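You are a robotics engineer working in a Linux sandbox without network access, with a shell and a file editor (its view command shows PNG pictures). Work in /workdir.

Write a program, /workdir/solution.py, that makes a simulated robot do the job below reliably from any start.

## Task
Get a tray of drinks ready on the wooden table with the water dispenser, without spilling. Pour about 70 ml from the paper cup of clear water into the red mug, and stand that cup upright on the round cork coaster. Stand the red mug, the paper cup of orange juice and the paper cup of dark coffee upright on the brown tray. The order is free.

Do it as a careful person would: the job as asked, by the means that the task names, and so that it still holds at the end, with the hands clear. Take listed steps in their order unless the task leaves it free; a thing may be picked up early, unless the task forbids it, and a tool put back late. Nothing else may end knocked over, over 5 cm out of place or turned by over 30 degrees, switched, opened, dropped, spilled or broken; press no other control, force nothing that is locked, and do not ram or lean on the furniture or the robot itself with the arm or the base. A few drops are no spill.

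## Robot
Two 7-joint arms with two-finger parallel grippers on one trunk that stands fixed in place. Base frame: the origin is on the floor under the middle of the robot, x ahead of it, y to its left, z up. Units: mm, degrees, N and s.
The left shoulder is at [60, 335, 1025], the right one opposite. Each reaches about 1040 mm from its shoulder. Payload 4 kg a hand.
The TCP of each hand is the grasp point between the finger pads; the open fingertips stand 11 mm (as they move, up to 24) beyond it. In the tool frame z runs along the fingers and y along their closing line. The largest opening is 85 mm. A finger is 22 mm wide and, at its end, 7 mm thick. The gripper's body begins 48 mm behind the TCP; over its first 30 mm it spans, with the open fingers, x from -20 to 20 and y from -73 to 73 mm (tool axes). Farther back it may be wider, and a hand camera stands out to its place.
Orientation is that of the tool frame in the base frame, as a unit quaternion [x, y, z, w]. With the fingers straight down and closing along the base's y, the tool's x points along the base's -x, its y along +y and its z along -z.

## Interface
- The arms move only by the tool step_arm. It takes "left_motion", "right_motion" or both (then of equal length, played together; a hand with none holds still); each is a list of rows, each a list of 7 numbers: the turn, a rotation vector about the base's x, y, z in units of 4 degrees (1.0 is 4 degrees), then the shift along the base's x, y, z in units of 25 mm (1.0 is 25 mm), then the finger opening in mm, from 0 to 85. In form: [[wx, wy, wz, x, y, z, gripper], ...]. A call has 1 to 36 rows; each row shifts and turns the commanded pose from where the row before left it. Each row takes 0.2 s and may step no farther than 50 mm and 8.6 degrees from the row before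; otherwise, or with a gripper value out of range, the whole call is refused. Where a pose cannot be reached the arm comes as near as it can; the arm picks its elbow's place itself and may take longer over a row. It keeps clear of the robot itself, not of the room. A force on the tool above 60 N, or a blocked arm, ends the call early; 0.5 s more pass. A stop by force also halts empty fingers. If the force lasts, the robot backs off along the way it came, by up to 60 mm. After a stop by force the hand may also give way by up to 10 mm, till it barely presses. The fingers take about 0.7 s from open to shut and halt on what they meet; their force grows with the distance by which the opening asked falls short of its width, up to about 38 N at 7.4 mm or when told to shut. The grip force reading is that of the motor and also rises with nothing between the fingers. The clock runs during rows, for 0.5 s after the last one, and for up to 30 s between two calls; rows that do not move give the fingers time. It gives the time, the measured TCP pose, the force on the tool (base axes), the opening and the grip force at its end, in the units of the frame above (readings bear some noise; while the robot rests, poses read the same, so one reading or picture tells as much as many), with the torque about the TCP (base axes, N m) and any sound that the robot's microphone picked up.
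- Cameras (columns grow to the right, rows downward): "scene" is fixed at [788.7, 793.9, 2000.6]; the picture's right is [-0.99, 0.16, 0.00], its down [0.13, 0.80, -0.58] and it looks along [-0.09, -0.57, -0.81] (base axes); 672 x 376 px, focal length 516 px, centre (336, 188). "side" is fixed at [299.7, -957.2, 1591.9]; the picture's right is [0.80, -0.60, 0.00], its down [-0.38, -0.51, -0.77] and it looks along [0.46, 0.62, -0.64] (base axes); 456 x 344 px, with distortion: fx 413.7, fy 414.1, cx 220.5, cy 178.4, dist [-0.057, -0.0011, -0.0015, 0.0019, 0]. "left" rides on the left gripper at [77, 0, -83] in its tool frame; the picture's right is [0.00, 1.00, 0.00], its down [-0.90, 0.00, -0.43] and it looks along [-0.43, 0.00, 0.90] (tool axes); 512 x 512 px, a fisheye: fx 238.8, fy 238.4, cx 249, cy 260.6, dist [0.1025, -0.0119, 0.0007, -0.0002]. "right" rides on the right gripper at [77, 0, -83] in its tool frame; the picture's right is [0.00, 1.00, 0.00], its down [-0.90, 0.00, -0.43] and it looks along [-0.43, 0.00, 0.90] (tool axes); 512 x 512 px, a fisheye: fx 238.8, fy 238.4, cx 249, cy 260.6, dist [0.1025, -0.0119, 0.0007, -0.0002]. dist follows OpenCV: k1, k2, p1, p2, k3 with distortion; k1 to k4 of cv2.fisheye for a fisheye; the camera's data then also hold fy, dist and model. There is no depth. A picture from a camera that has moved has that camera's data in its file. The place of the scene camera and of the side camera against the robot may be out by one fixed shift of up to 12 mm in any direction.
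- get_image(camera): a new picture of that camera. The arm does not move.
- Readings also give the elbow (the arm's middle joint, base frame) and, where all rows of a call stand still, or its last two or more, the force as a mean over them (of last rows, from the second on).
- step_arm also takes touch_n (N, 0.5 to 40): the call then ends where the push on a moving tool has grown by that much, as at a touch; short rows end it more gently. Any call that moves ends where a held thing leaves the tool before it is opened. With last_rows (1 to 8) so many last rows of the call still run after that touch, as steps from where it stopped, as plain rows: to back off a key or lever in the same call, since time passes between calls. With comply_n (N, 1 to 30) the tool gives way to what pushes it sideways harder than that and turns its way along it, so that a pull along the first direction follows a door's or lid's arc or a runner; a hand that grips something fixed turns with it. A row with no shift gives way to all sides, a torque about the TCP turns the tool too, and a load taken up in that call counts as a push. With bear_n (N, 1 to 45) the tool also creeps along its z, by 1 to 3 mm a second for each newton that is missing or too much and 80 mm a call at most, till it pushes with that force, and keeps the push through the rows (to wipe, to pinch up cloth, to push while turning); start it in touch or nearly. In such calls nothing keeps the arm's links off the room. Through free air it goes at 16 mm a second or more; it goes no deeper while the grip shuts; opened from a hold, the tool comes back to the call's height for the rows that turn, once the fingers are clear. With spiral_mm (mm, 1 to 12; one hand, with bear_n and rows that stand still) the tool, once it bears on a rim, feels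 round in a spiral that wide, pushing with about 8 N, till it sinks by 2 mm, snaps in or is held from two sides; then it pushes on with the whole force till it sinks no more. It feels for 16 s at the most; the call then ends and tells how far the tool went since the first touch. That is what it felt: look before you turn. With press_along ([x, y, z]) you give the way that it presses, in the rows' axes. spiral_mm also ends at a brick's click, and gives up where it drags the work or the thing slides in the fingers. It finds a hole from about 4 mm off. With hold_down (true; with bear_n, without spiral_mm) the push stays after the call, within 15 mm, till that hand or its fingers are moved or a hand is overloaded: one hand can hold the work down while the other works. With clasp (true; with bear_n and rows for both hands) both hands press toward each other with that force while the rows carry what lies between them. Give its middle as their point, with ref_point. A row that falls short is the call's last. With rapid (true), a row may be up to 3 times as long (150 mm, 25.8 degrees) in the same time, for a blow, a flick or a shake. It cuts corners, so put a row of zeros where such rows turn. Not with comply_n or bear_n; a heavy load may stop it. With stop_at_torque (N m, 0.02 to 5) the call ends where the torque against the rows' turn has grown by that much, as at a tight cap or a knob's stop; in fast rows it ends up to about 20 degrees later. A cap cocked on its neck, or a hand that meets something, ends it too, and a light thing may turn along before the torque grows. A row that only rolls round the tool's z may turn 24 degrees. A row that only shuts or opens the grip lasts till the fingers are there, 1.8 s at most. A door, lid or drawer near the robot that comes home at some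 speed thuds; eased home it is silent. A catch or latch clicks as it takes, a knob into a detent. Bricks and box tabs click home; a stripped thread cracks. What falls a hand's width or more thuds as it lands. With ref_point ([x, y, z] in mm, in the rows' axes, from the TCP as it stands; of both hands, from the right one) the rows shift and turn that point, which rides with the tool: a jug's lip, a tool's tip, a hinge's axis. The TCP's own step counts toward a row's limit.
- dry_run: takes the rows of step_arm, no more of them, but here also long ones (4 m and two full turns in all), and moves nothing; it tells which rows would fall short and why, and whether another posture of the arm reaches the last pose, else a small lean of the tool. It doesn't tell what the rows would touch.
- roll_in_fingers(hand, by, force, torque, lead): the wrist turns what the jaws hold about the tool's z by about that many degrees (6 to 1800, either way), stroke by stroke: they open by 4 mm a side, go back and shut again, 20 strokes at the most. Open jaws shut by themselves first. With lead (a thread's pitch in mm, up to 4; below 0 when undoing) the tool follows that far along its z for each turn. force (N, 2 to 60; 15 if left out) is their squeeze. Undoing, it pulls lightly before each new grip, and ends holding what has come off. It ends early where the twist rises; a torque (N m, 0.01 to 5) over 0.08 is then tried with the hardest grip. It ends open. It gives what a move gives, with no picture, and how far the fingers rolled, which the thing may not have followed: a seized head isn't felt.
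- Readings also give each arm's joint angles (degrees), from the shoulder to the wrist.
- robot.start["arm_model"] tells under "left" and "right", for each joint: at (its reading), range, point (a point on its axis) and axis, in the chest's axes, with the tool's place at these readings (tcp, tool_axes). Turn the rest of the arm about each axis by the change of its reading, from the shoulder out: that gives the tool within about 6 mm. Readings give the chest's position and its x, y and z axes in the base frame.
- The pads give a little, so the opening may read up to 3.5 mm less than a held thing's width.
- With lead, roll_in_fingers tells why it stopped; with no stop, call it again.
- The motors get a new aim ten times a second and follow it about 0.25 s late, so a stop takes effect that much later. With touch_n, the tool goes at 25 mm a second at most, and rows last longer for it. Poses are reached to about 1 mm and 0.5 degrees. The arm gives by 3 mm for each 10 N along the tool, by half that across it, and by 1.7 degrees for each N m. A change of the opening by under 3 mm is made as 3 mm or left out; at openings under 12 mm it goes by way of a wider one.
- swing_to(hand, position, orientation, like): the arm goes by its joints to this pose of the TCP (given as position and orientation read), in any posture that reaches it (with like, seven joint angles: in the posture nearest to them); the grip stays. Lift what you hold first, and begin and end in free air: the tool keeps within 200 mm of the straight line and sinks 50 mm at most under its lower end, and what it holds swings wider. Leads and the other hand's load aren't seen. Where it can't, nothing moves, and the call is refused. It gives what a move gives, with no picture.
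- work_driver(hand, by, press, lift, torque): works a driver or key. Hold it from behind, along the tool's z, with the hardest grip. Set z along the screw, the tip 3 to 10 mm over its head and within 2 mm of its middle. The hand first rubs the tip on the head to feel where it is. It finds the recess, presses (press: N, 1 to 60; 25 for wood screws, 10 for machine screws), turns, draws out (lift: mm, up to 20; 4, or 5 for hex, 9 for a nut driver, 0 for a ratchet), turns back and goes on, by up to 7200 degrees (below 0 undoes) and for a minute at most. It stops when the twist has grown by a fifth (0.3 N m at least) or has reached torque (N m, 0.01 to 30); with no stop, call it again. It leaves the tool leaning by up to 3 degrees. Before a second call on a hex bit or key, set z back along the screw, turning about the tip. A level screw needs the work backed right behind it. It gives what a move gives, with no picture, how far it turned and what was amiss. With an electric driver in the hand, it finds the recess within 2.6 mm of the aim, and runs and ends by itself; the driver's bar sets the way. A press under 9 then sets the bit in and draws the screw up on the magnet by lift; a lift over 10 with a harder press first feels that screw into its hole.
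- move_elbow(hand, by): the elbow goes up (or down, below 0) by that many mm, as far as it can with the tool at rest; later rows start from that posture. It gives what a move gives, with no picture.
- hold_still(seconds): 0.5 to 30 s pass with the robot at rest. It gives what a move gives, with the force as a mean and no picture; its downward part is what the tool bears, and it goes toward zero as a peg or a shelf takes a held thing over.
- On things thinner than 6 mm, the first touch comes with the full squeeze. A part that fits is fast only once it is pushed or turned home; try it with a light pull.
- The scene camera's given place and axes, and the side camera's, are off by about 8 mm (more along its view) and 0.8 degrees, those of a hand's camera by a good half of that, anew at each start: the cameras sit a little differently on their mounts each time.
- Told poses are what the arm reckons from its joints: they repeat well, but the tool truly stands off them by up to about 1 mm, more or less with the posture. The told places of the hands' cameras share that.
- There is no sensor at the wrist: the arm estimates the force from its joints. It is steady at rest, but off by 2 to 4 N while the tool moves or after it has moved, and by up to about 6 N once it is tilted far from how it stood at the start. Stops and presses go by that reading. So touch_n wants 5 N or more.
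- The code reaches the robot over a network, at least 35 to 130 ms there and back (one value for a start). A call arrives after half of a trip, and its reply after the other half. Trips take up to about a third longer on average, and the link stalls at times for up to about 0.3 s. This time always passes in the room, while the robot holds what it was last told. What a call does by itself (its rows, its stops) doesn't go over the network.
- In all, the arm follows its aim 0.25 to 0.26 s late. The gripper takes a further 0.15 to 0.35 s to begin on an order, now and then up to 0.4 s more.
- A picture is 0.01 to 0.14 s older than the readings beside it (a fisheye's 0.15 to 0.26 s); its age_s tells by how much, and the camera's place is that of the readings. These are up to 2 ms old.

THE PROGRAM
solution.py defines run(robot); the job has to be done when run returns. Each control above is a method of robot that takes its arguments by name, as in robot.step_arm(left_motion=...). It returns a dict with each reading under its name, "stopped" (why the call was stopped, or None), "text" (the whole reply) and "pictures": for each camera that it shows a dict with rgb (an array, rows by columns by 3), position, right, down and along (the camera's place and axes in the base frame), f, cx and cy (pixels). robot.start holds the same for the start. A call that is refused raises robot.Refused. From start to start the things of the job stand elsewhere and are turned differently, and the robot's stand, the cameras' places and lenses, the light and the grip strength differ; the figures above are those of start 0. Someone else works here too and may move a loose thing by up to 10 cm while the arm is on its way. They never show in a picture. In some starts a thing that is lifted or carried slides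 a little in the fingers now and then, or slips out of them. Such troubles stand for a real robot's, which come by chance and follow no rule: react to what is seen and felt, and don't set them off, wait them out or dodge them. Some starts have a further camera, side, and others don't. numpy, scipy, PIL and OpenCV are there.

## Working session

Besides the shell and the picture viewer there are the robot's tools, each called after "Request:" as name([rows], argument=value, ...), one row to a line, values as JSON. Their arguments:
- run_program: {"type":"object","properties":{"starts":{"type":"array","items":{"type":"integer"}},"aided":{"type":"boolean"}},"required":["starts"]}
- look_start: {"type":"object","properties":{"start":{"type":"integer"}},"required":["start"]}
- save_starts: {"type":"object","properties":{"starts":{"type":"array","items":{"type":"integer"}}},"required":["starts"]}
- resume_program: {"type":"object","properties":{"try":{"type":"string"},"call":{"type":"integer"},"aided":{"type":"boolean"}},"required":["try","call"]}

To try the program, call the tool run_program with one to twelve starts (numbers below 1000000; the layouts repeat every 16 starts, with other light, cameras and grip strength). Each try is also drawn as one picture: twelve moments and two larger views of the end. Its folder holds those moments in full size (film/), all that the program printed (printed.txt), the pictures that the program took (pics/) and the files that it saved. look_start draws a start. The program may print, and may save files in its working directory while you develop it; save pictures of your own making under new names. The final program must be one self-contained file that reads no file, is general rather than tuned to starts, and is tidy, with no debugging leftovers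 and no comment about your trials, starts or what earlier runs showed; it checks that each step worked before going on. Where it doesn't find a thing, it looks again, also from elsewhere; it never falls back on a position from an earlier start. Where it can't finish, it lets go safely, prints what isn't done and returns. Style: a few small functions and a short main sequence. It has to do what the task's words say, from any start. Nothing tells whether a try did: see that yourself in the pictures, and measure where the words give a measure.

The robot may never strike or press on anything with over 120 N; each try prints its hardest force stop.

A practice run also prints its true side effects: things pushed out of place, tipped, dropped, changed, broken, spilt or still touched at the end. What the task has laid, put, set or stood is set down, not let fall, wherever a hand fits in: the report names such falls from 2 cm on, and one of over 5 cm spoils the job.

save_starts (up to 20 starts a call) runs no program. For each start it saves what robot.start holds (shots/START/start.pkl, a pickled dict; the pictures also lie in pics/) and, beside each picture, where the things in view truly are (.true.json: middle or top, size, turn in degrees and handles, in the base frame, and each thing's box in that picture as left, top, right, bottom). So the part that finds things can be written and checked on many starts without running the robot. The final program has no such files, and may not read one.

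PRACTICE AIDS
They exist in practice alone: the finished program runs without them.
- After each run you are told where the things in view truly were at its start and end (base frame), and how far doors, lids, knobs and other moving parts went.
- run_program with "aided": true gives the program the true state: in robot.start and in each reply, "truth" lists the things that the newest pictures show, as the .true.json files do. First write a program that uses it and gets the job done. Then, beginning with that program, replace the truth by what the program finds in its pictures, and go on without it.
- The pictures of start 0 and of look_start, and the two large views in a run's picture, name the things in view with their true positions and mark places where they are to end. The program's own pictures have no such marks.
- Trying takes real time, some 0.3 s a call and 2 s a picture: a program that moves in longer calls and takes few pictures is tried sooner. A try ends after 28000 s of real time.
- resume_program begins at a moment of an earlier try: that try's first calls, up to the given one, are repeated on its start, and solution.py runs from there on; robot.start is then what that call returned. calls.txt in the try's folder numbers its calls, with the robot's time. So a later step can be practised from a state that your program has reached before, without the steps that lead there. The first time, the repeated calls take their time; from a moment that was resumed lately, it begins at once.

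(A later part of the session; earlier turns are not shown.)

View /workdir/runs/063_start3206/film.png

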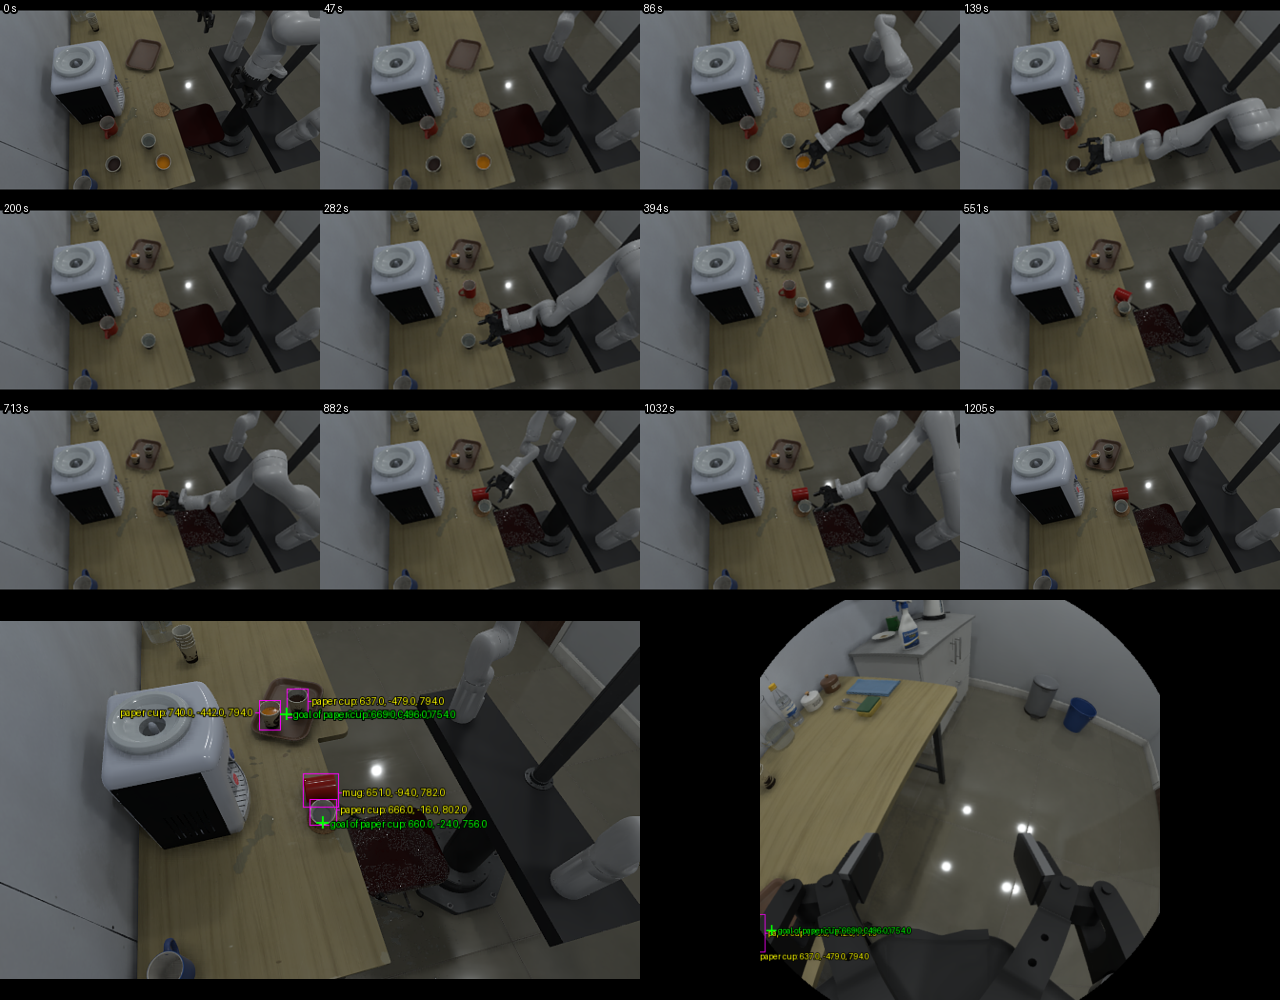

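```bash
cd /workdir; cat src/b_plan.py; sed -n 520,540p src/c_robot.py; ls runs/063_start3206/pics | wc -l; ls runs/063_start3206/film; sed -n 120,420p runs/063_start3206/calls.txt | awk '{printf "%s:%s:%s ", $1,$2,$4} END{print ""}'
```

```text
# ---------------------------------------------------------------- what stands where

WANTED_ML = 70.0
DRINKS = ("juice", "coffee", "water", "mug")
TRAY_SLOTS = np.array([[-82.0, -36, 0], [0, 36, 0], [82, -36, 0]])
TABLE_CELLS = grid([650, -300, TABLE], 900, 10)

# A grasp tells where a held vessel's rim is: ahead of the TCP, to its left and above it.
# The water is held near its centre of mass, where it does not turn in the fingers when it is tilted.
GRASPS = {"juice": (0.0, 0, 21), "coffee": (0.0, 0, 21), "water": (8.0, 0, 36), "mug": (0.0, 0, 21)}
OPEN, GRIP = 85.0, {"juice": 60.0, "coffee": 60.0, "water": 56.0, "mug": 66.0}
Load = namedtuple("Load", "name grasp pitch handle")


def size(name):
    """Radius and height of a vessel."""
    return (MUG_R, MUG_H) if "mug" in name else (CUP_R, CUP_H)


class Scene:
    """What is known of the table. at holds the middle of each vessel's foot, of the coaster, the tray and the taps."""

    def __init__(self):
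        self.at, self.doubt = {}, {}
        self.tray_yaw = None
        self.handle_votes = np.zeros(len(HANDLE_WAYS))
        self.wood = np.zeros(TABLE_CELLS.shape[:2], bool)
        self.given_up, self.failed_jobs, self.relays = set(), [], Counter()
        self.load, self.grasp_error, self.oval = None, 0.0, 1.0
        self.first_depth, self.poured_ml, self.missed = None, 0.0, False

    @property
    def poured(self):
        return self.poured_ml > WANTED_ML - 5

    @property
    def held(self):
        return self.load and self.load.name

    def grasp(self, name):
        return self.load.grasp if name == self.held else GRASPS[name]

    @property
    def slid(self):
        """How far the held vessel's rim has moved in the fingers: ahead, to the left and up."""
        return self.load.grasp - GRASPS[self.held]

    @property
    def badly_held(self):
        return np.linalg.norm(self.slid) > 14

    @property
    def handle(self):
        return HANDLE_WAYS[self.handle_votes.argmax()]

    def with_moved(self, name, place):
        scene = copy.copy(self)
        scene.at = {**self.at, name: place}
        return scene

    def with_load(self, load):
        scene = copy.copy(self)
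        scene.load = load
        return scene

    def on_tray_axes(self, points):
        return (points - self.at["tray"]) @ turn(self.tray_yaw * UP)

    def support(self, point):
        """The height of what a vessel at that point stands on."""
        if "coaster" in self.at and flat(point - self.at["coaster"]) < COASTER_R:
            return TABLE + COASTER_H
        on_tray = "tray" in self.at and (abs(self.on_tray_axes(point)[:2]) < np.add(TRAY_HALF, TRAY_CORNER)).all()
        return TABLE + TRAY_FLOOR * on_tray

    def vessels_at(self, place, within=40):
        return {name for name in DRINKS if name in self.at and name != self.held and flat(self.at[name] - place) < within}

    def tray_slots(self):
        """Three places in a zigzag on the tray; of the two zigzags the one more in use, or else the farther one."""
        patterns = [self.at["tray"] + (TRAY_SLOTS * [1, side, 1]) @ turn(self.tray_yaw * UP).T for side in (1, -1)]
        return max(patterns, key=lambda slots: (sum(len(self.vessels_at(slot)) for slot in slots),
                                                flat(slots - SHOULDER["right"]).sum()))

    def is_home(self, name):
        """Whether a vessel is finished with. One that is on the tray but off its slots is so once all are there."""
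        if name == "water":
            return self.poured and flat(self.at[name] - self.at["coaster"]) < 14
        on_tray = {other for other in DRINKS if (abs(self.on_tray_axes(self.at[other])[:2]) < [96, 50]).all()}
        in_slot = flat(self.tray_slots() - self.at[name]).min() < 15
        return (self.poured or name != "mug") and name in on_tray and (in_slot or on_tray >= {"juice", "coffee", "mug"})

    def pending(self):
        """The vessels that are not yet where they are to end, and with which one can still go on."""
        if self.given_up & {"coaster", "tray"}:
            return []
        stuck = {"water", "mug"} if self.given_up & {"water", "mug"} and not self.poured else set()
        return [name for name in DRINKS if name not in stuck | self.given_up and not self.is_home(name)]

    def homes(self, name):
        """The free places where a vessel may end, with costs that have far tray slots filled first and the mug come last."""
        if name == "water":
            return [(self.at["coaster"], 0)]
        slots = [slot for slot in self.tray_slots() if not self.vessels_at(slot, 90) - {name}]
        away = [flat(slot - SHOULDER["right"]) for slot in slots]
        wait = 100 if name == "mug" and len(slots) > 1 else 0
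        return [(slot, wait + 0.4 * (max(away) - distance)) for slot, distance in zip(slots, away)]

    def bare_spots(self, name):
        """Places on bare table with room to set a vessel down."""
        wood = ndimage.binary_closing(self.wood, iterations=2)
        spots = TABLE_CELLS[::5, ::5][ndimage.distance_transform_edt(wood)[::5, ::5] >= 6.5]
        beside_tray = flat(np.maximum(abs(self.on_tray_axes(spots)) - [*TRAY_HALF, 0], 0)) > TRAY_CORNER + 70
        roomy = self.clearance(spots[:, None], np.array([MUG_R]), name) > 40
        return spots[beside_tray & roomy & (flat(spots - self.at["coaster"]) > COASTER_R + 70)]

    def posts(self, without):
        """The obstacles as rows of: middle x, y, top, half length, half width, and the radius added round that."""
        x, y, _ = self.at["taps"]
        rows = [[x + 122, y, TABLE + 390, 118, 119, 20], [x + 819, y, 3000, 500, 3000, 0]]
        for name in {*DRINKS, "other mug"} & set(self.at) - {without}:
            radius, height = size(name)
            rows.append([*(self.at[name] + height * UP), 0, 0, radius])
            if "mug" in name:
                rows += handle_posts(self.at[name], self.handle if name == "mug" else -90)
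        return np.array(rows)

    def clearance(self, centres, radii, without):
        return clearance(centres, radii, self.posts(without))


def handle_posts(foot, way):
    return [[*(foot + out * heading(way) + (MUG_H - 13) * UP), 0, 0, 9] for out in (50, 68)]


def clearance(centres, radii, posts):
    """The least gap between a set of balls (the last but one axis of centres) and upright posts."""
    offset = centres[..., None, :] - posts[:, :3]
    aside = flat(np.maximum(abs(offset[..., :2]) - posts[:, 3:5], 0)) - posts[:, 5]
    above = offset[..., 2]
    gap = np.where((aside > 0) & (above > 0), np.hypot(aside, above), np.maximum(aside, above))
    return (gap.min(-1) - radii).min(-1)


# ---------------------------------------------------------------- planning

SHOULDER = {"left": np.array([60.0, 335, 1025]), "right": np.array([60.0, -335, 1025])}
HAND_LENGTH = 309.5
STAND_OFF, FIRST_LIFT, LIFT, LIFTING_REACH = 56.0, 14.0, 125.0, 920.0
PITCHES, AZIMUTHS, POUR_SIDES = np.arange(20, 61, 10), np.arange(-180, 180, 10), np.array([-65, -45, -20, 20, 45, 65])
Job = namedtuple("Job", "cost hand name pitch azimuth place")
Stance = namedtuple("Stance", "high low around raised lifted")


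def tool_axes(azimuth, pitch):
    """Tool orientations with the fingers pitched down, closing level, and the camera on top."""
    azimuth, pitch = np.broadcast_arrays(azimuth, np.radians(pitch))
    cos, sin = np.cos(pitch)[..., None], np.sin(pitch)[..., None]
    ahead = heading(azimuth)
    return np.stack([sin * ahead + cos * UP, heading(azimuth - 90), cos * ahead - sin * UP], -1)


def stance(scene, hand, name, foot, azimuth):
    """The TCP's places at a vessel: high before it, low before it, round it, with it just raised and with it lifted.

    A rim that has moved ahead in the fingers has done so by leaning, so the foot is still where it was gripped.
    At full stretch the arm cannot raise a load, so a far vessel is drawn in meanwhile.
    """
    around = foot + size(name)[1] * UP - turned([GRASPS[name][0], *scene.grasp(name)[1:]], azimuth)
    back, reach = around - STAND_OFF * heading(azimuth), around - SHOULDER[hand]
    drawn = around - np.maximum(flat(reach) - LIFTING_REACH, 0)[..., None] * heading(bearing(reach))
    return Stance(back + LIFT * UP, back + (GRASPS[name][2] + 35) * UP, around, drawn + FIRST_LIFT * UP, drawn + LIFT * UP)


def gripper_balls(opening=OPEN):
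    """Balls (x, y, z, radius), in tool axes, round the gripper and the wrist."""
    shut = (OPEN - opening) / 2
    pairs = ((0, 45 - shut, 2, 10), (0, 49 - shut, -16, 12), (0, 54 - 0.8 * shut, -33, 15), (0, 53 - 0.25 * shut, -62, 22),
             (0, 20, -68, 22), (-42, 12, -92, 19), (-42, 12, -112, 19), (60, 25, -147, 30))
    singles = [[79, 0, -97, 29], [0, 0, -100, 40], [0, 0, -150, 40], [0, 0, -200, 44], [0, 0, -255, 48], [0, 0, -309, 55]]
    return np.array([[x, side * y, z, r] for side in (-1, 1) for x, y, z, r in pairs] + singles, float)


def hand_balls(load):
    """Balls round the gripper and what it holds."""
    if load is None:
        return gripper_balls()
    radius, height = size(load.name)
    centres = [load.grasp + (radius - height - 6) * UP] + [66 * heading(load.handle) - 25 * UP] * (load.name == "mug")
    return np.vstack([gripper_balls(), np.column_stack([centres @ tool_axes(0, load.pitch), [radius, 14][:len(centres)]])])


def pose_costs(scene, hand, name, tcp, axes, balls=None):
    """How awkward tool poses are; infinite where out of reach or too near to anything but the named vessel."""
    wrist = tcp - HAND_LENGTH * axes[..., 2] - SHOULDER[hand]
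    slack = np.minimum(722 - np.linalg.norm(wrist, axis=-1), flat(wrist) - 255)
    bend = np.degrees(np.arccos(np.clip(np.sum(axes[..., 2] * (heading(bearing(wrist)) - 0.7 * UP), -1) / 1.221, -1, 1)))
    inward = bearing(wrist) * (-1 if hand == "left" else 1)
    reached = (slack > 0) & (bend < 85) & (inward < 68)
    gap, balls = np.zeros(reached.shape), hand_balls(scene.load) if balls is None else balls
    centres = np.broadcast_to(tcp, wrist.shape)[reached][:, None] + balls[:, :3] @ np.swapaxes(axes[reached], 1, 2)
    gap[reached] = scene.clearance(centres, balls[:, 3], name)
    return gap_cost(gap) + 0.3 * np.maximum(50 - slack, 0) + (bend / 18) ** 2


def gap_cost(gap):
    return np.where(gap > 4, 0.1 * np.maximum(30 - gap, 0) ** 2, np.inf)


def stance_costs(scene, hand, name, foot, pitches=PITCHES):
    """By pitch and azimuth, the cost of taking or leaving a vessel at a place."""
    axes, places = tool_axes(AZIMUTHS, pitches[:, None]), stance(scene, hand, name, foot, AZIMUTHS)
    return np.max([pose_costs(scene, hand, name, tcp, axes) for tcp in (*places, (places.low + places.around) / 2)], 0)


def handle_in_way(scene, azimuth):
    """Whether a finger that comes along this azimuth meets the mug's handle from the side, and so turns it away."""
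    return abs(abs(wrap(scene.handle - azimuth)) - 88) < 38


def pitch_costs(name):
    """The water's cup is held far under its rim, where it sits the more safely the less the fingers slope."""
    return np.array([np.inf, 0, 15, 35, np.inf]) if name == "water" else ((PITCHES - 40) / 8) ** 2


def pick_costs(scene, hand, name):
    costs = stance_costs(scene, hand, name, scene.at[name]) + pitch_costs(name)[:, None]
    for job in scene.failed_jobs:
        costs[PITCHES == job.pitch, AZIMUTHS == job.azimuth] += 40 * ((job.hand, job.name) == (hand, name))
    if name != "mug":
        return costs
    axes, tcp = tool_axes(AZIMUTHS, PITCHES[:, None]), stance(scene, hand, name, scene.at[name], AZIMUTHS).around
    balls, handle = gripper_balls(), np.array(handle_posts(scene.at[name], scene.handle))
    passing = 0.5 * gap_cost(clearance(tcp[:, None] + balls[:, :3] @ np.swapaxes(axes, -1, -2), balls[:, 3], handle))
    stroke = np.max([pose_costs(scene, hand, name, tcp + ahead * heading(AZIMUTHS), axes) for ahead in (-STAND_OFF, 12)], 0)
    return costs + np.where(handle_in_way(scene, AZIMUTHS), 150 + abs(wrap(scene.handle - AZIMUTHS)) + stroke, passing)


def pour_pose(scene, azimuth, pitch, side, tilt, high=False):
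    """The tool pose that tilts the held cup to that side of the azimuth, with its lip just over the mug, or high over it."""
    way = heading(azimuth + side)
    tipped = turn(tilt * np.cross(UP, way).reshape(-1, 3)).reshape(way.shape + (3,))
    height = min(MUG_H + 14 + 27 / np.tan(np.radians(tilt + 7)) + 100 * high, CUP_H + LIFT)
    lip = scene.at["mug"] - 12 * way + height * UP
    to_lip = turned(scene.grasp("water"), azimuth) + CUP_R * way
    return lip - (tipped @ to_lip[..., None])[..., 0], tipped @ tool_axes(azimuth, pitch)


def pour_costs(scene, hand, pitches=PITCHES):
    """By pitch, azimuth and side, the cost of pouring into the mug. Sideways is best: that way the cup cannot swivel."""
    pitch, azimuth, side = np.meshgrid(pitches, AZIMUTHS, POUR_SIDES, indexing="ij")
    poses, balls = [pour_pose(scene, azimuth, pitch, side, tilt) for tilt in (0, 30, 55, 80)], gripper_balls(GRIP["water"])
    return np.max([pose_costs(scene, hand, "water", *pose, balls) for pose in poses], 0) + 1.5 * (50 - abs(side))


def jobs_to(scene, name, places, pouring=False):
    """The ways for one hand to bring a vessel to one of the (place, cost)."""
    for hand in SHOULDER:
        pick = pick_costs(scene, hand, name)
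        costs = pick.min(1)
        if pouring and np.isfinite(costs).any():
            costs = costs + pour_costs(scene, hand).min((1, 2))
        for place, extra in places if np.isfinite(costs).any() else ():
            total = costs + stance_costs(scene, hand, name, place).min(1) + extra
            yield from (Job(total[i], hand, name, PITCHES[i], AZIMUTHS[pick[i].argmin()], place)
                        for i in np.flatnonzero(np.isfinite(total)))


def direct_jobs(scene, name):
    """The jobs that finish with a vessel; for a mug that waits for its water, these are the water's."""
    name = "water" if name == "mug" and not scene.poured else name
    return list(jobs_to(scene, name, scene.homes(name), name == "water" and not scene.poured))


def relay_jobs(scene, name):
    """Jobs that set a vessel down on the table where it is easier to go on with."""
    if scene.relays[name] > 2:
        return []
    spots = [spot for spot in scene.bare_spots(name) if flat(spot - scene.at[name]) > 60
             and max(flat(spot - shoulder) for shoulder in SHOULDER.values()) < 1000]
    ease = [sum(np.minimum(np.sort(stance_costs(scene, hand, name, spot).min(0))[:10], 80).mean() for hand in SHOULDER)
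            for spot in spots]
    places = []
    for i in np.argsort(ease)[:10]:
        after = min([600, *(job.cost for job in direct_jobs(scene.with_moved(name, spots[i]), name))])
        places.append((spots[i], 30 + after + 0.5 * ease[i] + 100 * scene.relays[name]))
    return list(jobs_to(scene, name, places))


def plan(scene):
    """Yields what may be done next, the best first."""
    pending = scene.pending()
    jobs = sorted((job for name in pending if scene.poured or name != "mug" for job in direct_jobs(scene, name)), key=lambda job: job.cost)
    yield from (job for job in jobs if job.cost < 60)
    relays = [job for name in pending for job in relay_jobs(scene, name)]
    yield from sorted([job for job in jobs if job.cost >= 60] + relays, key=lambda job: job.cost)


def route(scene, hand, start, end):
    """Poses that lead from one level tool pose to another round the shoulder and past the obstacles, or None."""
    def polar(tcp, axes):
        wrist = tcp - HAND_LENGTH * axes[:, 2] - SHOULDER[hand]
        aside = wrap(bearing(axes[:, 1]) + 90 - bearing(wrist))
        return np.array([flat(wrist), bearing(wrist), wrist[2], aside, np.degrees(np.arctan2(-axes[2, 2], axes[2, 0]))])

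    share = np.linspace(0, 1, 13)[:, None]
    detours = np.array([[-back, 0, up, aside, 0] for back in range(0, 300, 50) for up in (0, 70, 140) for aside in (0, -35, 35)])
    steps = polar(*start) * (1 - share) + polar(*end) * share + np.sin(np.pi * share) * detours[:, None]
    radius, way, height, aside, pitch = np.moveaxis(steps, -1, 0)
    axes = tool_axes(way + aside, pitch)
    tcp = SHOULDER[hand] + radius[..., None] * heading(way) + height[..., None] * UP + HAND_LENGTH * axes[..., 2]
    costs = pose_costs(scene, hand, scene.held, tcp, axes)[:, 1:-1]
    costs = costs.max(1) + 0.05 * abs(detours).sum(1)
    best = costs.argmin()
    return [*zip(tcp[best, 1:-1], axes[best, 1:-1]), end] if np.isfinite(costs[best]) else None


def viewpoints(scene, hand, place, start):
    """Poses, at the start's pitch, whose camera sees a place past the fingers and what they hold; the best first."""
    axes = tool_axes(AZIMUTHS, np.degrees(np.arctan2(-start[1][2, 2], start[1][2, 0])))
    ends = []
    for ahead, aside in ((170, 230), (170, -230), (330, 0)) if scene.load else ((100, 0), (100, 130), (100, -130), (250, 0)):
        tcp = at_height(place, TABLE + 240) - turned((ahead, aside, 0), AZIMUTHS)
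        costs = pose_costs(scene, hand, scene.held, tcp, axes) + 0.05 * (flat(tcp - start[0]) + flat(place - start[0]))
        ends += [(costs[i], tcp[i], axes[i]) for i in np.argsort(costs)[:6:5] if np.isfinite(costs[i])]
    return [end[1:] for end in sorted(ends, key=lambda end: end[0])]


def best_few(costs, count):
    """The indices of the lowest finite costs."""
    return [np.unravel_index(i, costs.shape) for i in np.argsort(costs, axis=None)[:min(count, np.isfinite(costs).sum())]]


def ways_to_put(scene, hand, place):
    """The azimuths at which the held vessel can be stood at a place."""
    return [AZIMUTHS[i] for i in best_few(stance_costs(scene, hand, scene.held, place, np.array([scene.load.pitch]))[0], 4)]


def ways_to_pour(scene, hand):
    """The (azimuth, side) with which the held cup can be poured into the mug."""
    return [(AZIMUTHS[i], POUR_SIDES[j]) for i, j in best_few(pour_costs(scene, hand, np.array([scene.load.pitch]))[0], 6)]


def planned_load(scene, job):
    handle = wrap(scene.handle - job.azimuth)
    nudged = np.clip(handle, -58, 58) if handle_in_way(scene, job.azimuth) else handle
    return Load(job.name, np.array(GRASPS[job.name]), job.pitch, nudged)


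def pours(scene, job):
    return job.name == "water" and not scene.poured and job.place[2] > TABLE


def rehearsal(scene, job, start):
    """The main poses of a whole job; None if there is no route for a part of it."""
    hand, axes, pick = job.hand, tool_axes(job.azimuth, job.pitch), stance(scene, job.hand, job.name, scene.at[job.name], job.azimuth)
    loaded = scene.with_load(planned_load(scene, job))

    def extended(poses, scene, endings):
        paths = ((route(scene, hand, poses[-1], ending[0]), ending) for ending in endings if poses)
        return next((poses + path[1:-1:2] + ending for path, ending in paths if path), None)

    def putting(azimuth):
        put = stance(loaded, hand, job.name, job.place, azimuth)
        return [(tcp, tool_axes(azimuth, job.pitch)) for tcp in (put.lifted, put.around, put.high)]

    poses = extended([start], scene, [[(tcp, axes) for tcp in (pick.high, pick.around, pick.lifted)]])
    if pours(scene, job):
        poses = extended(poses, loaded, ([pour_pose(loaded, azimuth, job.pitch, side, tilt) for tilt in (0, 40, 80, 40, 0)]
                                         for azimuth, side in ways_to_pour(loaded, hand)))
    return extended(poses, loaded, map(putting, ways_to_put(loaded, hand, job.place)))
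def report(scene):
    print(f"Poured {scene.poured_ml:.0f} ml of {WANTED_ML:.0f} ml.")
    if scene.missed:
        print("Not sure: the mug did not show under the cup after pouring, so water may have gone beside it.")
    for name in DRINKS:
        if not NEEDED <= set(scene.at) or name in scene.given_up or name == scene.held or not scene.is_home(name):
            print(f"Not done: the {name} does not stand ready on the {'coaster' if name == 'water' else 'tray'}.")


def run(robot):
    arms, scene = Arms(robot), Scene()
    try:
        survey(arms, scene)
        work(arms, scene)
    except (Setback, robot.Refused) as setback:
        print("Stopped:", setback)
    report(scene)
400
00_0s.png
01_47s.png
02_86s.png
03_139s.png
04_200s.png
05_282s.png
06_394s.png
07_551s.png
08_713s.png
09_882s.png
10_1032s.png
11_1205s.png
120:182.6:step_arm 121:183.6:hold_still 122:183.7:get_image 123:185.6:step_arm 124:186.7:hold_still 125:186.7:get_image 126:187.2:dry_run 127:193.5:step_arm 128:199.8:step_arm 129:201.1:swing_to 130:202.6:dry_run 131:207.1:step_arm 132:211.7:step_arm 133:212.7:hold_still 134:212.8:get_image 135:215.0:step_arm 136:216.0:hold_still 137:216.1:get_image 138:218.1:step_arm 139:220.0:step_arm 140:221.1:hold_still 141:221.2:get_image 142:222.7:step_arm 143:223.7:hold_still 144:223.8:get_image 145:225.4:step_arm 146:226.4:hold_still 147:226.5:get_image 148:228.1:step_arm 149:229.1:hold_still 150:230.2:hold_still 151:231.2:hold_still 152:232.2:hold_still 153:233.3:hold_still 154:233.3:get_image 155:237.0:step_arm 156:238.1:hold_still 157:238.1:get_image 158:240.6:step_arm 159:241.6:hold_still 160:241.7:get_image 161:242.2:dry_run 162:246.2:step_arm 163:247.3:hold_still 164:247.3:get_image 165:249.9:step_arm 166:250.9:hold_still 167:250.9:get_image 168:252.6:step_arm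 169:253.7:hold_still 170:253.7:get_image 171:255.3:step_arm 172:257.3:step_arm 173:258.3:hold_still 174:258.5:get_image 175:260.6:step_arm 176:261.7:hold_still 177:261.7:get_image 178:262.2:dry_run 179:267.1:step_arm 180:271.9:step_arm 181:273.8:swing_to 182:274.0:dry_run 183:280.7:step_arm 184:281.8:hold_still 185:281.9:get_image 186:283.9:step_arm 187:285.0:hold_still 188:285.0:get_image 189:288.1:step_arm 190:289.1:hold_still 191:289.2:get_image 192:290.9:step_arm 193:292.1:step_arm 194:293.1:hold_still 195:294.2:hold_still 196:295.2:hold_still 197:296.3:hold_still 198:297.3:hold_still 199:297.4:get_image 200:299.1:step_arm 201:300.2:hold_still 202:300.2:get_image 203:302.8:step_arm 204:303.8:hold_still 205:303.9:get_image 206:305.4:hold_still 207:305.4:get_image 208:307.1:hold_still 209:307.1:get_image 210:307.6:dry_run 211:309.6:step_arm 212:310.6:hold_still 213:310.7:get_image 214:311.2:dry_run 215:314.7:step_arm 216:317.1:step_arm 217:318.1:hold_still 218:318.2:get_image 219:319.9:step_arm 220:321.0:hold_still 221:321.1:get_image 222:322.9:step_arm 223:326.5:hold_still 224:329.0:step_arm 225:330.1:hold_still 226:330.1:get_image 227:333.1:step_arm 228:334.6:hold_still 229:335.7:hold_still 230:335.7:get_image 231:337.3:hold_still 232:337.3:get_image 233:340.4:step_arm 234:341.4:hold_still 235:341.5:get_image 236:343.2:step_arm 237:344.3:hold_still 238:344.4:get_image 239:346.2:step_arm 240:349.7:hold_still 241:352.1:step_arm 242:353.1:hold_still 243:353.2:get_image 244:356.3:step_arm 245:357.9:hold_still 246:358.9:hold_still 247:359.0:get_image 248:360.4:hold_still 249:360.5:get_image 250:361.0:dry_run 251:365.3:step_arm 252:366.4:hold_still 253:366.4:get_image 254:366.9:dry_run 255:369.9:step_arm 256:371.0:hold_still 257:371.0:get_image 258:373.6:step_arm 259:374.6:hold_still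 260:374.7:get_image 261:376.4:step_arm 262:377.4:hold_still 263:377.5:get_image 264:379.4:step_arm 265:381.3:step_arm 266:382.4:hold_still 267:382.4:get_image 268:384.6:step_arm 269:385.6:hold_still 270:385.7:get_image 271:386.1:dry_run 272:393.9:step_arm 273:395.9:swing_to 274:396.1:dry_run 275:402.6:step_arm 276:403.6:hold_still 277:403.7:get_image 278:405.9:step_arm 279:406.9:hold_still 280:407.0:get_image 281:409.6:step_arm 282:410.7:hold_still 283:410.7:get_image 284:412.1:step_arm 285:413.1:hold_still 286:414.2:hold_still 287:415.2:hold_still 288:416.3:hold_still 289:417.3:hold_still 290:417.4:get_image 291:419.1:step_arm 292:420.1:hold_still 293:420.2:get_image 294:422.7:step_arm 295:423.8:hold_still 296:424.8:hold_still 297:425.9:hold_still 298:426.9:hold_still 299:428.0:hold_still 300:428.2:get_image 301:429.6:hold_still 302:429.7:get_image 303:431.1:hold_still 304:431.2:get_image 305:432.7:hold_still 306:433.7:hold_still 307:434.8:hold_still 308:435.8:hold_still 309:437.0:step_arm 310:437.0:dry_run 311:439.2:step_arm 312:440.2:hold_still 313:440.3:get_image 314:440.8:dry_run 315:442.6:step_arm 316:443.6:hold_still 317:443.6:get_image 318:444.2:dry_run 319:446.4:step_arm 320:447.4:hold_still 321:447.5:get_image 322:448.0:dry_run 323:450.6:step_arm 324:451.6:hold_still 325:451.7:get_image 326:452.2:dry_run 327:454.8:step_arm 328:455.9:hold_still 329:455.9:get_image 330:456.5:dry_run 331:459.9:step_arm 332:460.9:hold_still 333:461.0:get_image 334:461.5:dry_run 335:463.9:step_arm 336:464.9:hold_still 337:465.0:get_image 338:465.6:dry_run 339:467.6:step_arm 340:468.7:hold_still 341:468.7:get_image 342:469.3:dry_run 343:476.4:step_arm 344:477.8:swing_to 345:482.3:step_arm 346:483.4:hold_still 347:483.5:get_image 348:485.8:step_arm 349:486.9:hold_still 350:486.9:get_image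 351:491.5:step_arm 352:495.0:swing_to 353:499.6:step_arm 354:500.7:hold_still 355:500.8:get_image 356:503.1:step_arm 357:504.2:hold_still 358:504.2:get_image 359:508.6:step_arm 360:509.6:hold_still 361:509.7:get_image 362:510.6:step_arm 363:514.1:swing_to 364:522.0:step_arm 365:523.0:hold_still 366:523.1:get_image 367:525.4:step_arm 368:526.5:hold_still 369:526.6:get_image 370:530.4:step_arm 371:531.4:hold_still 372:531.5:get_image 373:533.7:step_arm 374:537.3:swing_to 375:542.2:step_arm 376:543.3:hold_still 377:543.3:get_image 378:545.7:step_arm 379:546.8:hold_still 380:546.8:get_image 381:550.8:step_arm 382:551.8:hold_still 383:551.9:get_image 384:554.5:step_arm 385:555.5:hold_still 386:555.6:get_image 387:557.5:step_arm 388:561.1:swing_to 389:564.9:dry_run 390:572.4:step_arm 391:573.5:hold_still 392:573.5:get_image 393:574.0:dry_run 394:576.5:step_arm 395:577.5:hold_still 396:577.6:get_image 397:578.0:dry_run 398:580.1:step_arm 399:581.2:hold_still 400:581.2:get_image 401:581.6:dry_run 402:585.9:step_arm 403:586.9:hold_still 404:587.0:get_image 405:587.4:dry_run 406:591.1:step_arm 407:592.1:hold_still 408:592.2:get_image 409:592.6:dry_run 410:595.6:step_arm 411:596.6:hold_still 412:596.7:get_image 413:597.1:dry_run 414:599.5:step_arm 415:600.5:hold_still 416:600.6:get_image 417:601.0:dry_run 418:604.1:step_arm 419:605.1:hold_still 420:605.1:get_image 
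```

```bash
cd /workdir; cat dev/pv.py; ls runs/063_start3206/pics | grep png | sed -n 55,85p | tr '\n' ' '
```

```text
import sys,glob,cv2,numpy as np,json
run=sys.argv[1]; ims=[]
for n in sys.argv[2:]:
    f=glob.glob('runs/%s/pics/%03d_*.png'%(run,int(n)))[0]; im=cv2.imread(f); im=(255*(im/255)**.8*1.15).clip(0,255).astype(np.uint8)
    im=cv2.resize(im,(400,400),interpolation=cv2.INTER_AREA); cv2.putText(im,n+' '+str(np.round(json.load(open(f[:-3]+'json'))['position']).astype(int)),(3,14),0,.5,(0,255,255)); ims.append(im)
ims+=[ims[0]*0]*(-len(ims)%3); cv2.imwrite('dev/v.png',np.vstack([np.hstack(ims[j:j+3]) for j in range(0,len(ims),3)]))
242_left.png 246_left.png 252_left.png 255_left.png 260_left.png 265_left.png 267_left.png 270_left.png 273_left.png 279_left.png 283_left.png 285_left.png 289_left.png 294_left.png 297_left.png 300_left.png 304_left.png 307_left.png 315_right.png 318_right.png 321_right.png 329_right.png 332_right.png 339_right.png 341_right.png 343_right.png 353_right.png 357_right.png 361_right.png 365_right.png 369_right.png 
```

```bash
cd /workdir; ls runs/063_start3206/pics | grep png | tr '\n' ' ' | cut -c1-2600; echo
```

```text
000_left.png 000_right.png 000_scene.png 000_side.png 009_left.png 013_left.png 019_right.png 023_right.png 027_right.png 037_right.png 040_right.png 044_right.png 053_right.png 057_right.png 061_right.png 066_right.png 075_right.png 080_right.png 083_right.png 087_right.png 092_right.png 095_right.png 104_left.png 107_left.png 111_left.png 120_left.png 123_left.png 126_left.png 131_left.png 135_left.png 139_left.png 142_left.png 146_left.png 150_left.png 161_left.png 164_left.png 168_left.png 172_left.png 175_left.png 182_left.png 186_left.png 189_left.png 193_left.png 197_left.png 200_left.png 204_left.png 207_left.png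 217_left.png 220_left.png 223_left.png 232_left.png 235_left.png 238_left.png 240_left.png 242_left.png 246_left.png 252_left.png 255_left.png 260_left.png 265_left.png 267_left.png 270_left.png 273_left.png 279_left.png 283_left.png 285_left.png 289_left.png 294_left.png 297_left.png 300_left.png 304_left.png 307_left.png 315_right.png 318_right.png 321_right.png 329_right.png 332_right.png 339_right.png 341_right.png 343_right.png 353_right.png 357_right.png 361_right.png 365_right.png 369_right.png 373_right.png 378_right.png 382_right.png 388_left.png 391_left.png 397_right.png 400_right.png 403_right.png 409_left.png 412_left.png 415_left.png 420_right.png 423_right.png 427_right.png 430_right.png 436_left.png 440_left.png 445_left.png 449_left.png 453_left.png 457_left.png 461_left.png 465_left.png 474_right.png 478_right.png 482_right.png 486_right.png 491_right.png 495_right.png 499_right.png 503_right.png 511_left.png 514_left.png 517_left.png 525_left.png 528_left.png 531_left.png 535_left.png 539_left.png 543_left.png 545_left.png 550_left.png 554_left.png 556_left.png 558_left.png 561_left.png 566_left.png 570_left.png 572_left.png 575_left.png 579_left.png 583_left.png 586_left.png 593_left.png 596_left.png 599_left.png 608_left.png 611_left.png 614_left.png 618_left.png 622_left.png 625_left.png 628_left.png 630_left.png 632_left.png 640_left.png 643_left.png 651_left.png 654_left.png 657_left.png 663_left.png 670_right.png 674_right.png 680_right.png 687_left.png 690_left.png 693_left.png 699_left.png 707_left.png 710_left.png 713_left.png 719_left.png 726_right.png 729_right.png 732_right.png 739_right.png 746_right.png 749_right.png 755_right.png 762_left.png 766_left.png 769_left.png 775_left.png 782_left.png 785_left.png 788_left.png 803_left.png 806_left.png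 809_left.png 813_left.png 817_left.png 820_left.png 823_left.png 825_left.png 827_left.png 835_left.png 838_left.png 846_right.png 849_right.png 855_right.png 861
```

```bash
cd /workdir; python3 dev/pv.py 063_start3206 307 315 318 321 329 332 339 341 343 353 357 361
```

```text
(no output)
```

View /workdir/dev/v.png

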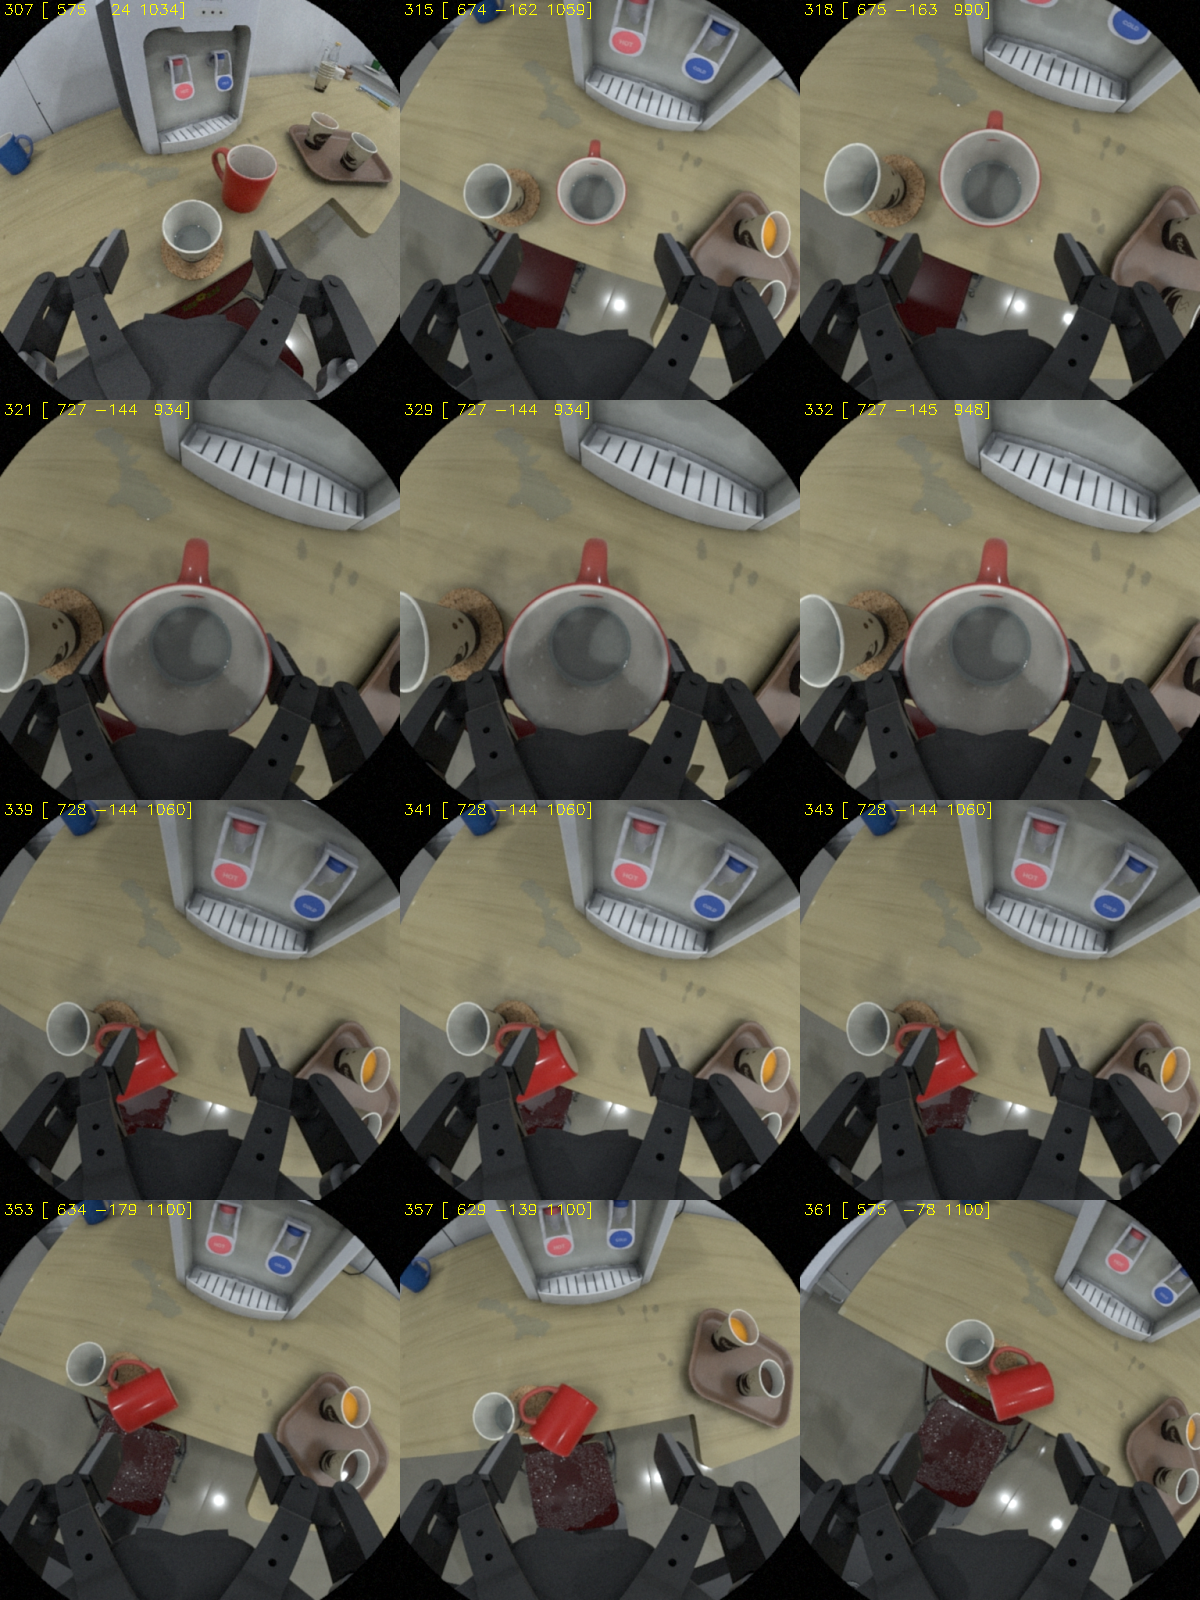

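```bash
cd /workdir; cat build.sh; cat dev/hook.py; cat dev/e_stop.py; cat dev/inh.py; ls runs/*/printed.txt | wc -l; grep -l "come along" runs/*/printed.txt | while read f; do echo $f $(grep "come along" $f); done; grep -l "left the fingers" runs/*/printed.txt | while read f; do echo $f $(grep "left the fingers" $f); done
```

```text
#!/bin/bash
cd /workdir; cat src/a_vision.py src/b_plan.py src/c_robot.py > solution.py
[ "$1" = final ] || cat dev/hook.py $2 >> solution.py
python3 -c "import ast;ast.parse(open('solution.py').read())"; wc -l solution.py


# ======== dev hook
import pickle as _pk, traceback as _tb, sys as _sys, time as _tm
_LOG=[]; _TXT=[]
np.set_printoptions(precision=1,suppress=True,linewidth=250)
class _Proxy:
    def __init__(s,r): s._r=r; s.start=r.start; s.Refused=r.Refused; s.last=r.start; s.n=0
    def __getattr__(s,k):
        f=getattr(s._r,k)
        def g(**kw):
            fr=_sys._getframe(1); st=[]
            while fr and len(st)<5: st.append('%s:%d'%(fr.f_code.co_name,fr.f_lineno)); fr=fr.f_back
            s.n+=1
            try: r=f(**kw)
            except Exception as e: _TXT.append('%d REFUSED %s %s'%(s.n,k,e)); raise
            if k=='get_image':
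                p=r['pictures'][kw['camera']]
                _LOG.append(dict(n=s.n,cam=kw['camera'],pic=dict(p),last={a:b for a,b in s.last.items() if a not in('pictures','arm_model')},truth=r.get('truth'),stack=st))
                _TXT.append('%d pic %s %s'%(s.n,kw['camera'],st[1:3]))
            elif k=='dry_run': _TXT.append('%d dry %s'%(s.n,r['text'][:300].replace('\n',' ')))
            else:
                s.last=r; h=kw.get('hand') or ('left' if 'left_motion' in kw else 'right' if 'right_motion' in kw else None)
                if h: _TXT.append('%d %.1f %s %s %s F%s gap %s/%s q%s e%d %s %s'%(s.n,r['t'],k,h,r[h+'_position'],r[h+'_wrist_force'],r[h+'_finger_gap'],r[h+'_gripper_force'],np.round(r[h+'_joint angles']).astype(int).tolist(),r[h+'_elbow'][2],r['stopped'] or '',[x for x in st if x[:3] not in('fol','go:')][:2]))
                ex=[l for l in r['text'].split('\n') if l and not l.startswith(('t:','left_','right_','chest')) and 'joints allow' not in l]
                if k=='hold_still': _TXT.append('%d %.1f hold %s'%(s.n,r['t'],' '.join('%s/%s'%(r[h+'_finger_gap'],r[h+'_gripper_force']) for h in SHOULDER if r[h+'_finger_gap']<84)))
                if ex and (h or 'heard' in r['text']): _TXT.append('     ! '+' / '.join(ex)[:300])
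            return r
        return g
def _wrap(name,show):
    f=globals().get(name)
    if f is None: return
    def g(*a,**k):
        r=f(*a,**k); t=show(r,*a,**k)
        if t: _TXT.append('  > '+t)
        return r
    globals()[name]=g
_wrap('next_job',lambda r,*a:'JOB %s %s p%d az%d %s c%d'%(r.hand,r.name,r.pitch,r.azimuth,r.place,r.cost))
_wrap('note',lambda r,scene,*a,**k:'note '+' '.join('%s%s'%(n,scene.at[n].round(1)) for n in sorted(r))+' handle %d'%scene.handle)
_wrap('calibrate',lambda r,v,m:_LOG.append(dict(mounts=[x.copy() for x in m])))
_wrap('water_depth',lambda r,*a:'depth %s'%(r and round(r,2)))
_wrap('tip',lambda r,*a:'TIP %s %s'%(r,np.round(a[3:],1)))
_wrap('read_level',lambda r,a,s,h:'LEVEL %.1f poured %.1f'%(r,s.poured_ml))
_wrap('see_grasp',lambda r,v,n,*a:'inhand %s %s'%(n,r and '%s %.2f'%(r[0].round(1),r[2])))
_run=run; _print=print
def print(*a): _TXT.append('  PRINT '+' '.join(map(str,a))); _print(*a)
def run(robot):
    try: _run(_Proxy(robot))
    except Exception: _TXT.append(_tb.format_exc()); _print(_tb.format_exc()[-500:])
    open('log.txt','w').write('\n'.join(_TXT)); _pk.dump(_LOG,open('log.pkl','wb'))
def _mul(r,view,scene):
    rim=scene.at["mug"]+MUG_H*UP; c,rad,_,sh=fit_outline(view,view.white,rim,MUG_R); return 'UNDERLIP %s %s r%.1f sh%.2f'%(r,(c-rim).round(1),rad,sh)
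_wrap('mug_under_lip',_mul)
class _Done(Exception): pass
def tip(arms,scene,hand,*args):
    d=dict(scene.__dict__); d['load']=tuple(d['load']); d['failed_jobs']=[]
    _pk.dump((d,arms.mounts,arms.opening,hand,args),open('state.pkl','wb')); print('STATE',hand,np.round(args,1),scene.first_depth,arms.robot.n); raise _Done()
_run0=_run
def _run(robot):
    try: _run0(robot)
    except _Done: pass
import sys; sys.path[:0]=['dev']
from lg import *
run,a,b=sys.argv[1],int(sys.argv[2]),int(sys.argv[3])
E,m=load(run)
for e in E:
    if not a<=e['n']<=b: continue
    v=view(e,m); c=held_truth(e,v); h=e['cam']
    if c: print(e['n'],((np.array(c['centre'])-v.tcp)@v.axes).round().astype(int),'t%d'%c['tilt'],'y%d'%np.degrees(np.arcsin(abs(v.axes[2,1]))),end=' | ')
print()
185
runs/025_start6/printed.txt Setback: the juice does not come along
runs/025_start9/printed.txt Setback: the mug does not come along Setback: the mug does not come along
runs/030_start206/printed.txt Setback: the water does not come along Setback: the juice does not come along
runs/032_start307/printed.txt Setback: the juice does not come along
runs/040_start410/printed.txt Setback: the mug does not come along
runs/056_start1113/printed.txt Setback: the mug does not come along
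runs/026_start9/printed.txt Setback: the water has left the fingers
runs/031_start307/printed.txt Setback: the water has left the fingers
runs/033_start334/printed.txt Setback: the water has left the fingers
runs/046_start416/printed.txt Setback: the coffee has left the fingers
runs/063_start3206/printed.txt Setback: the mug has left the fingers
```

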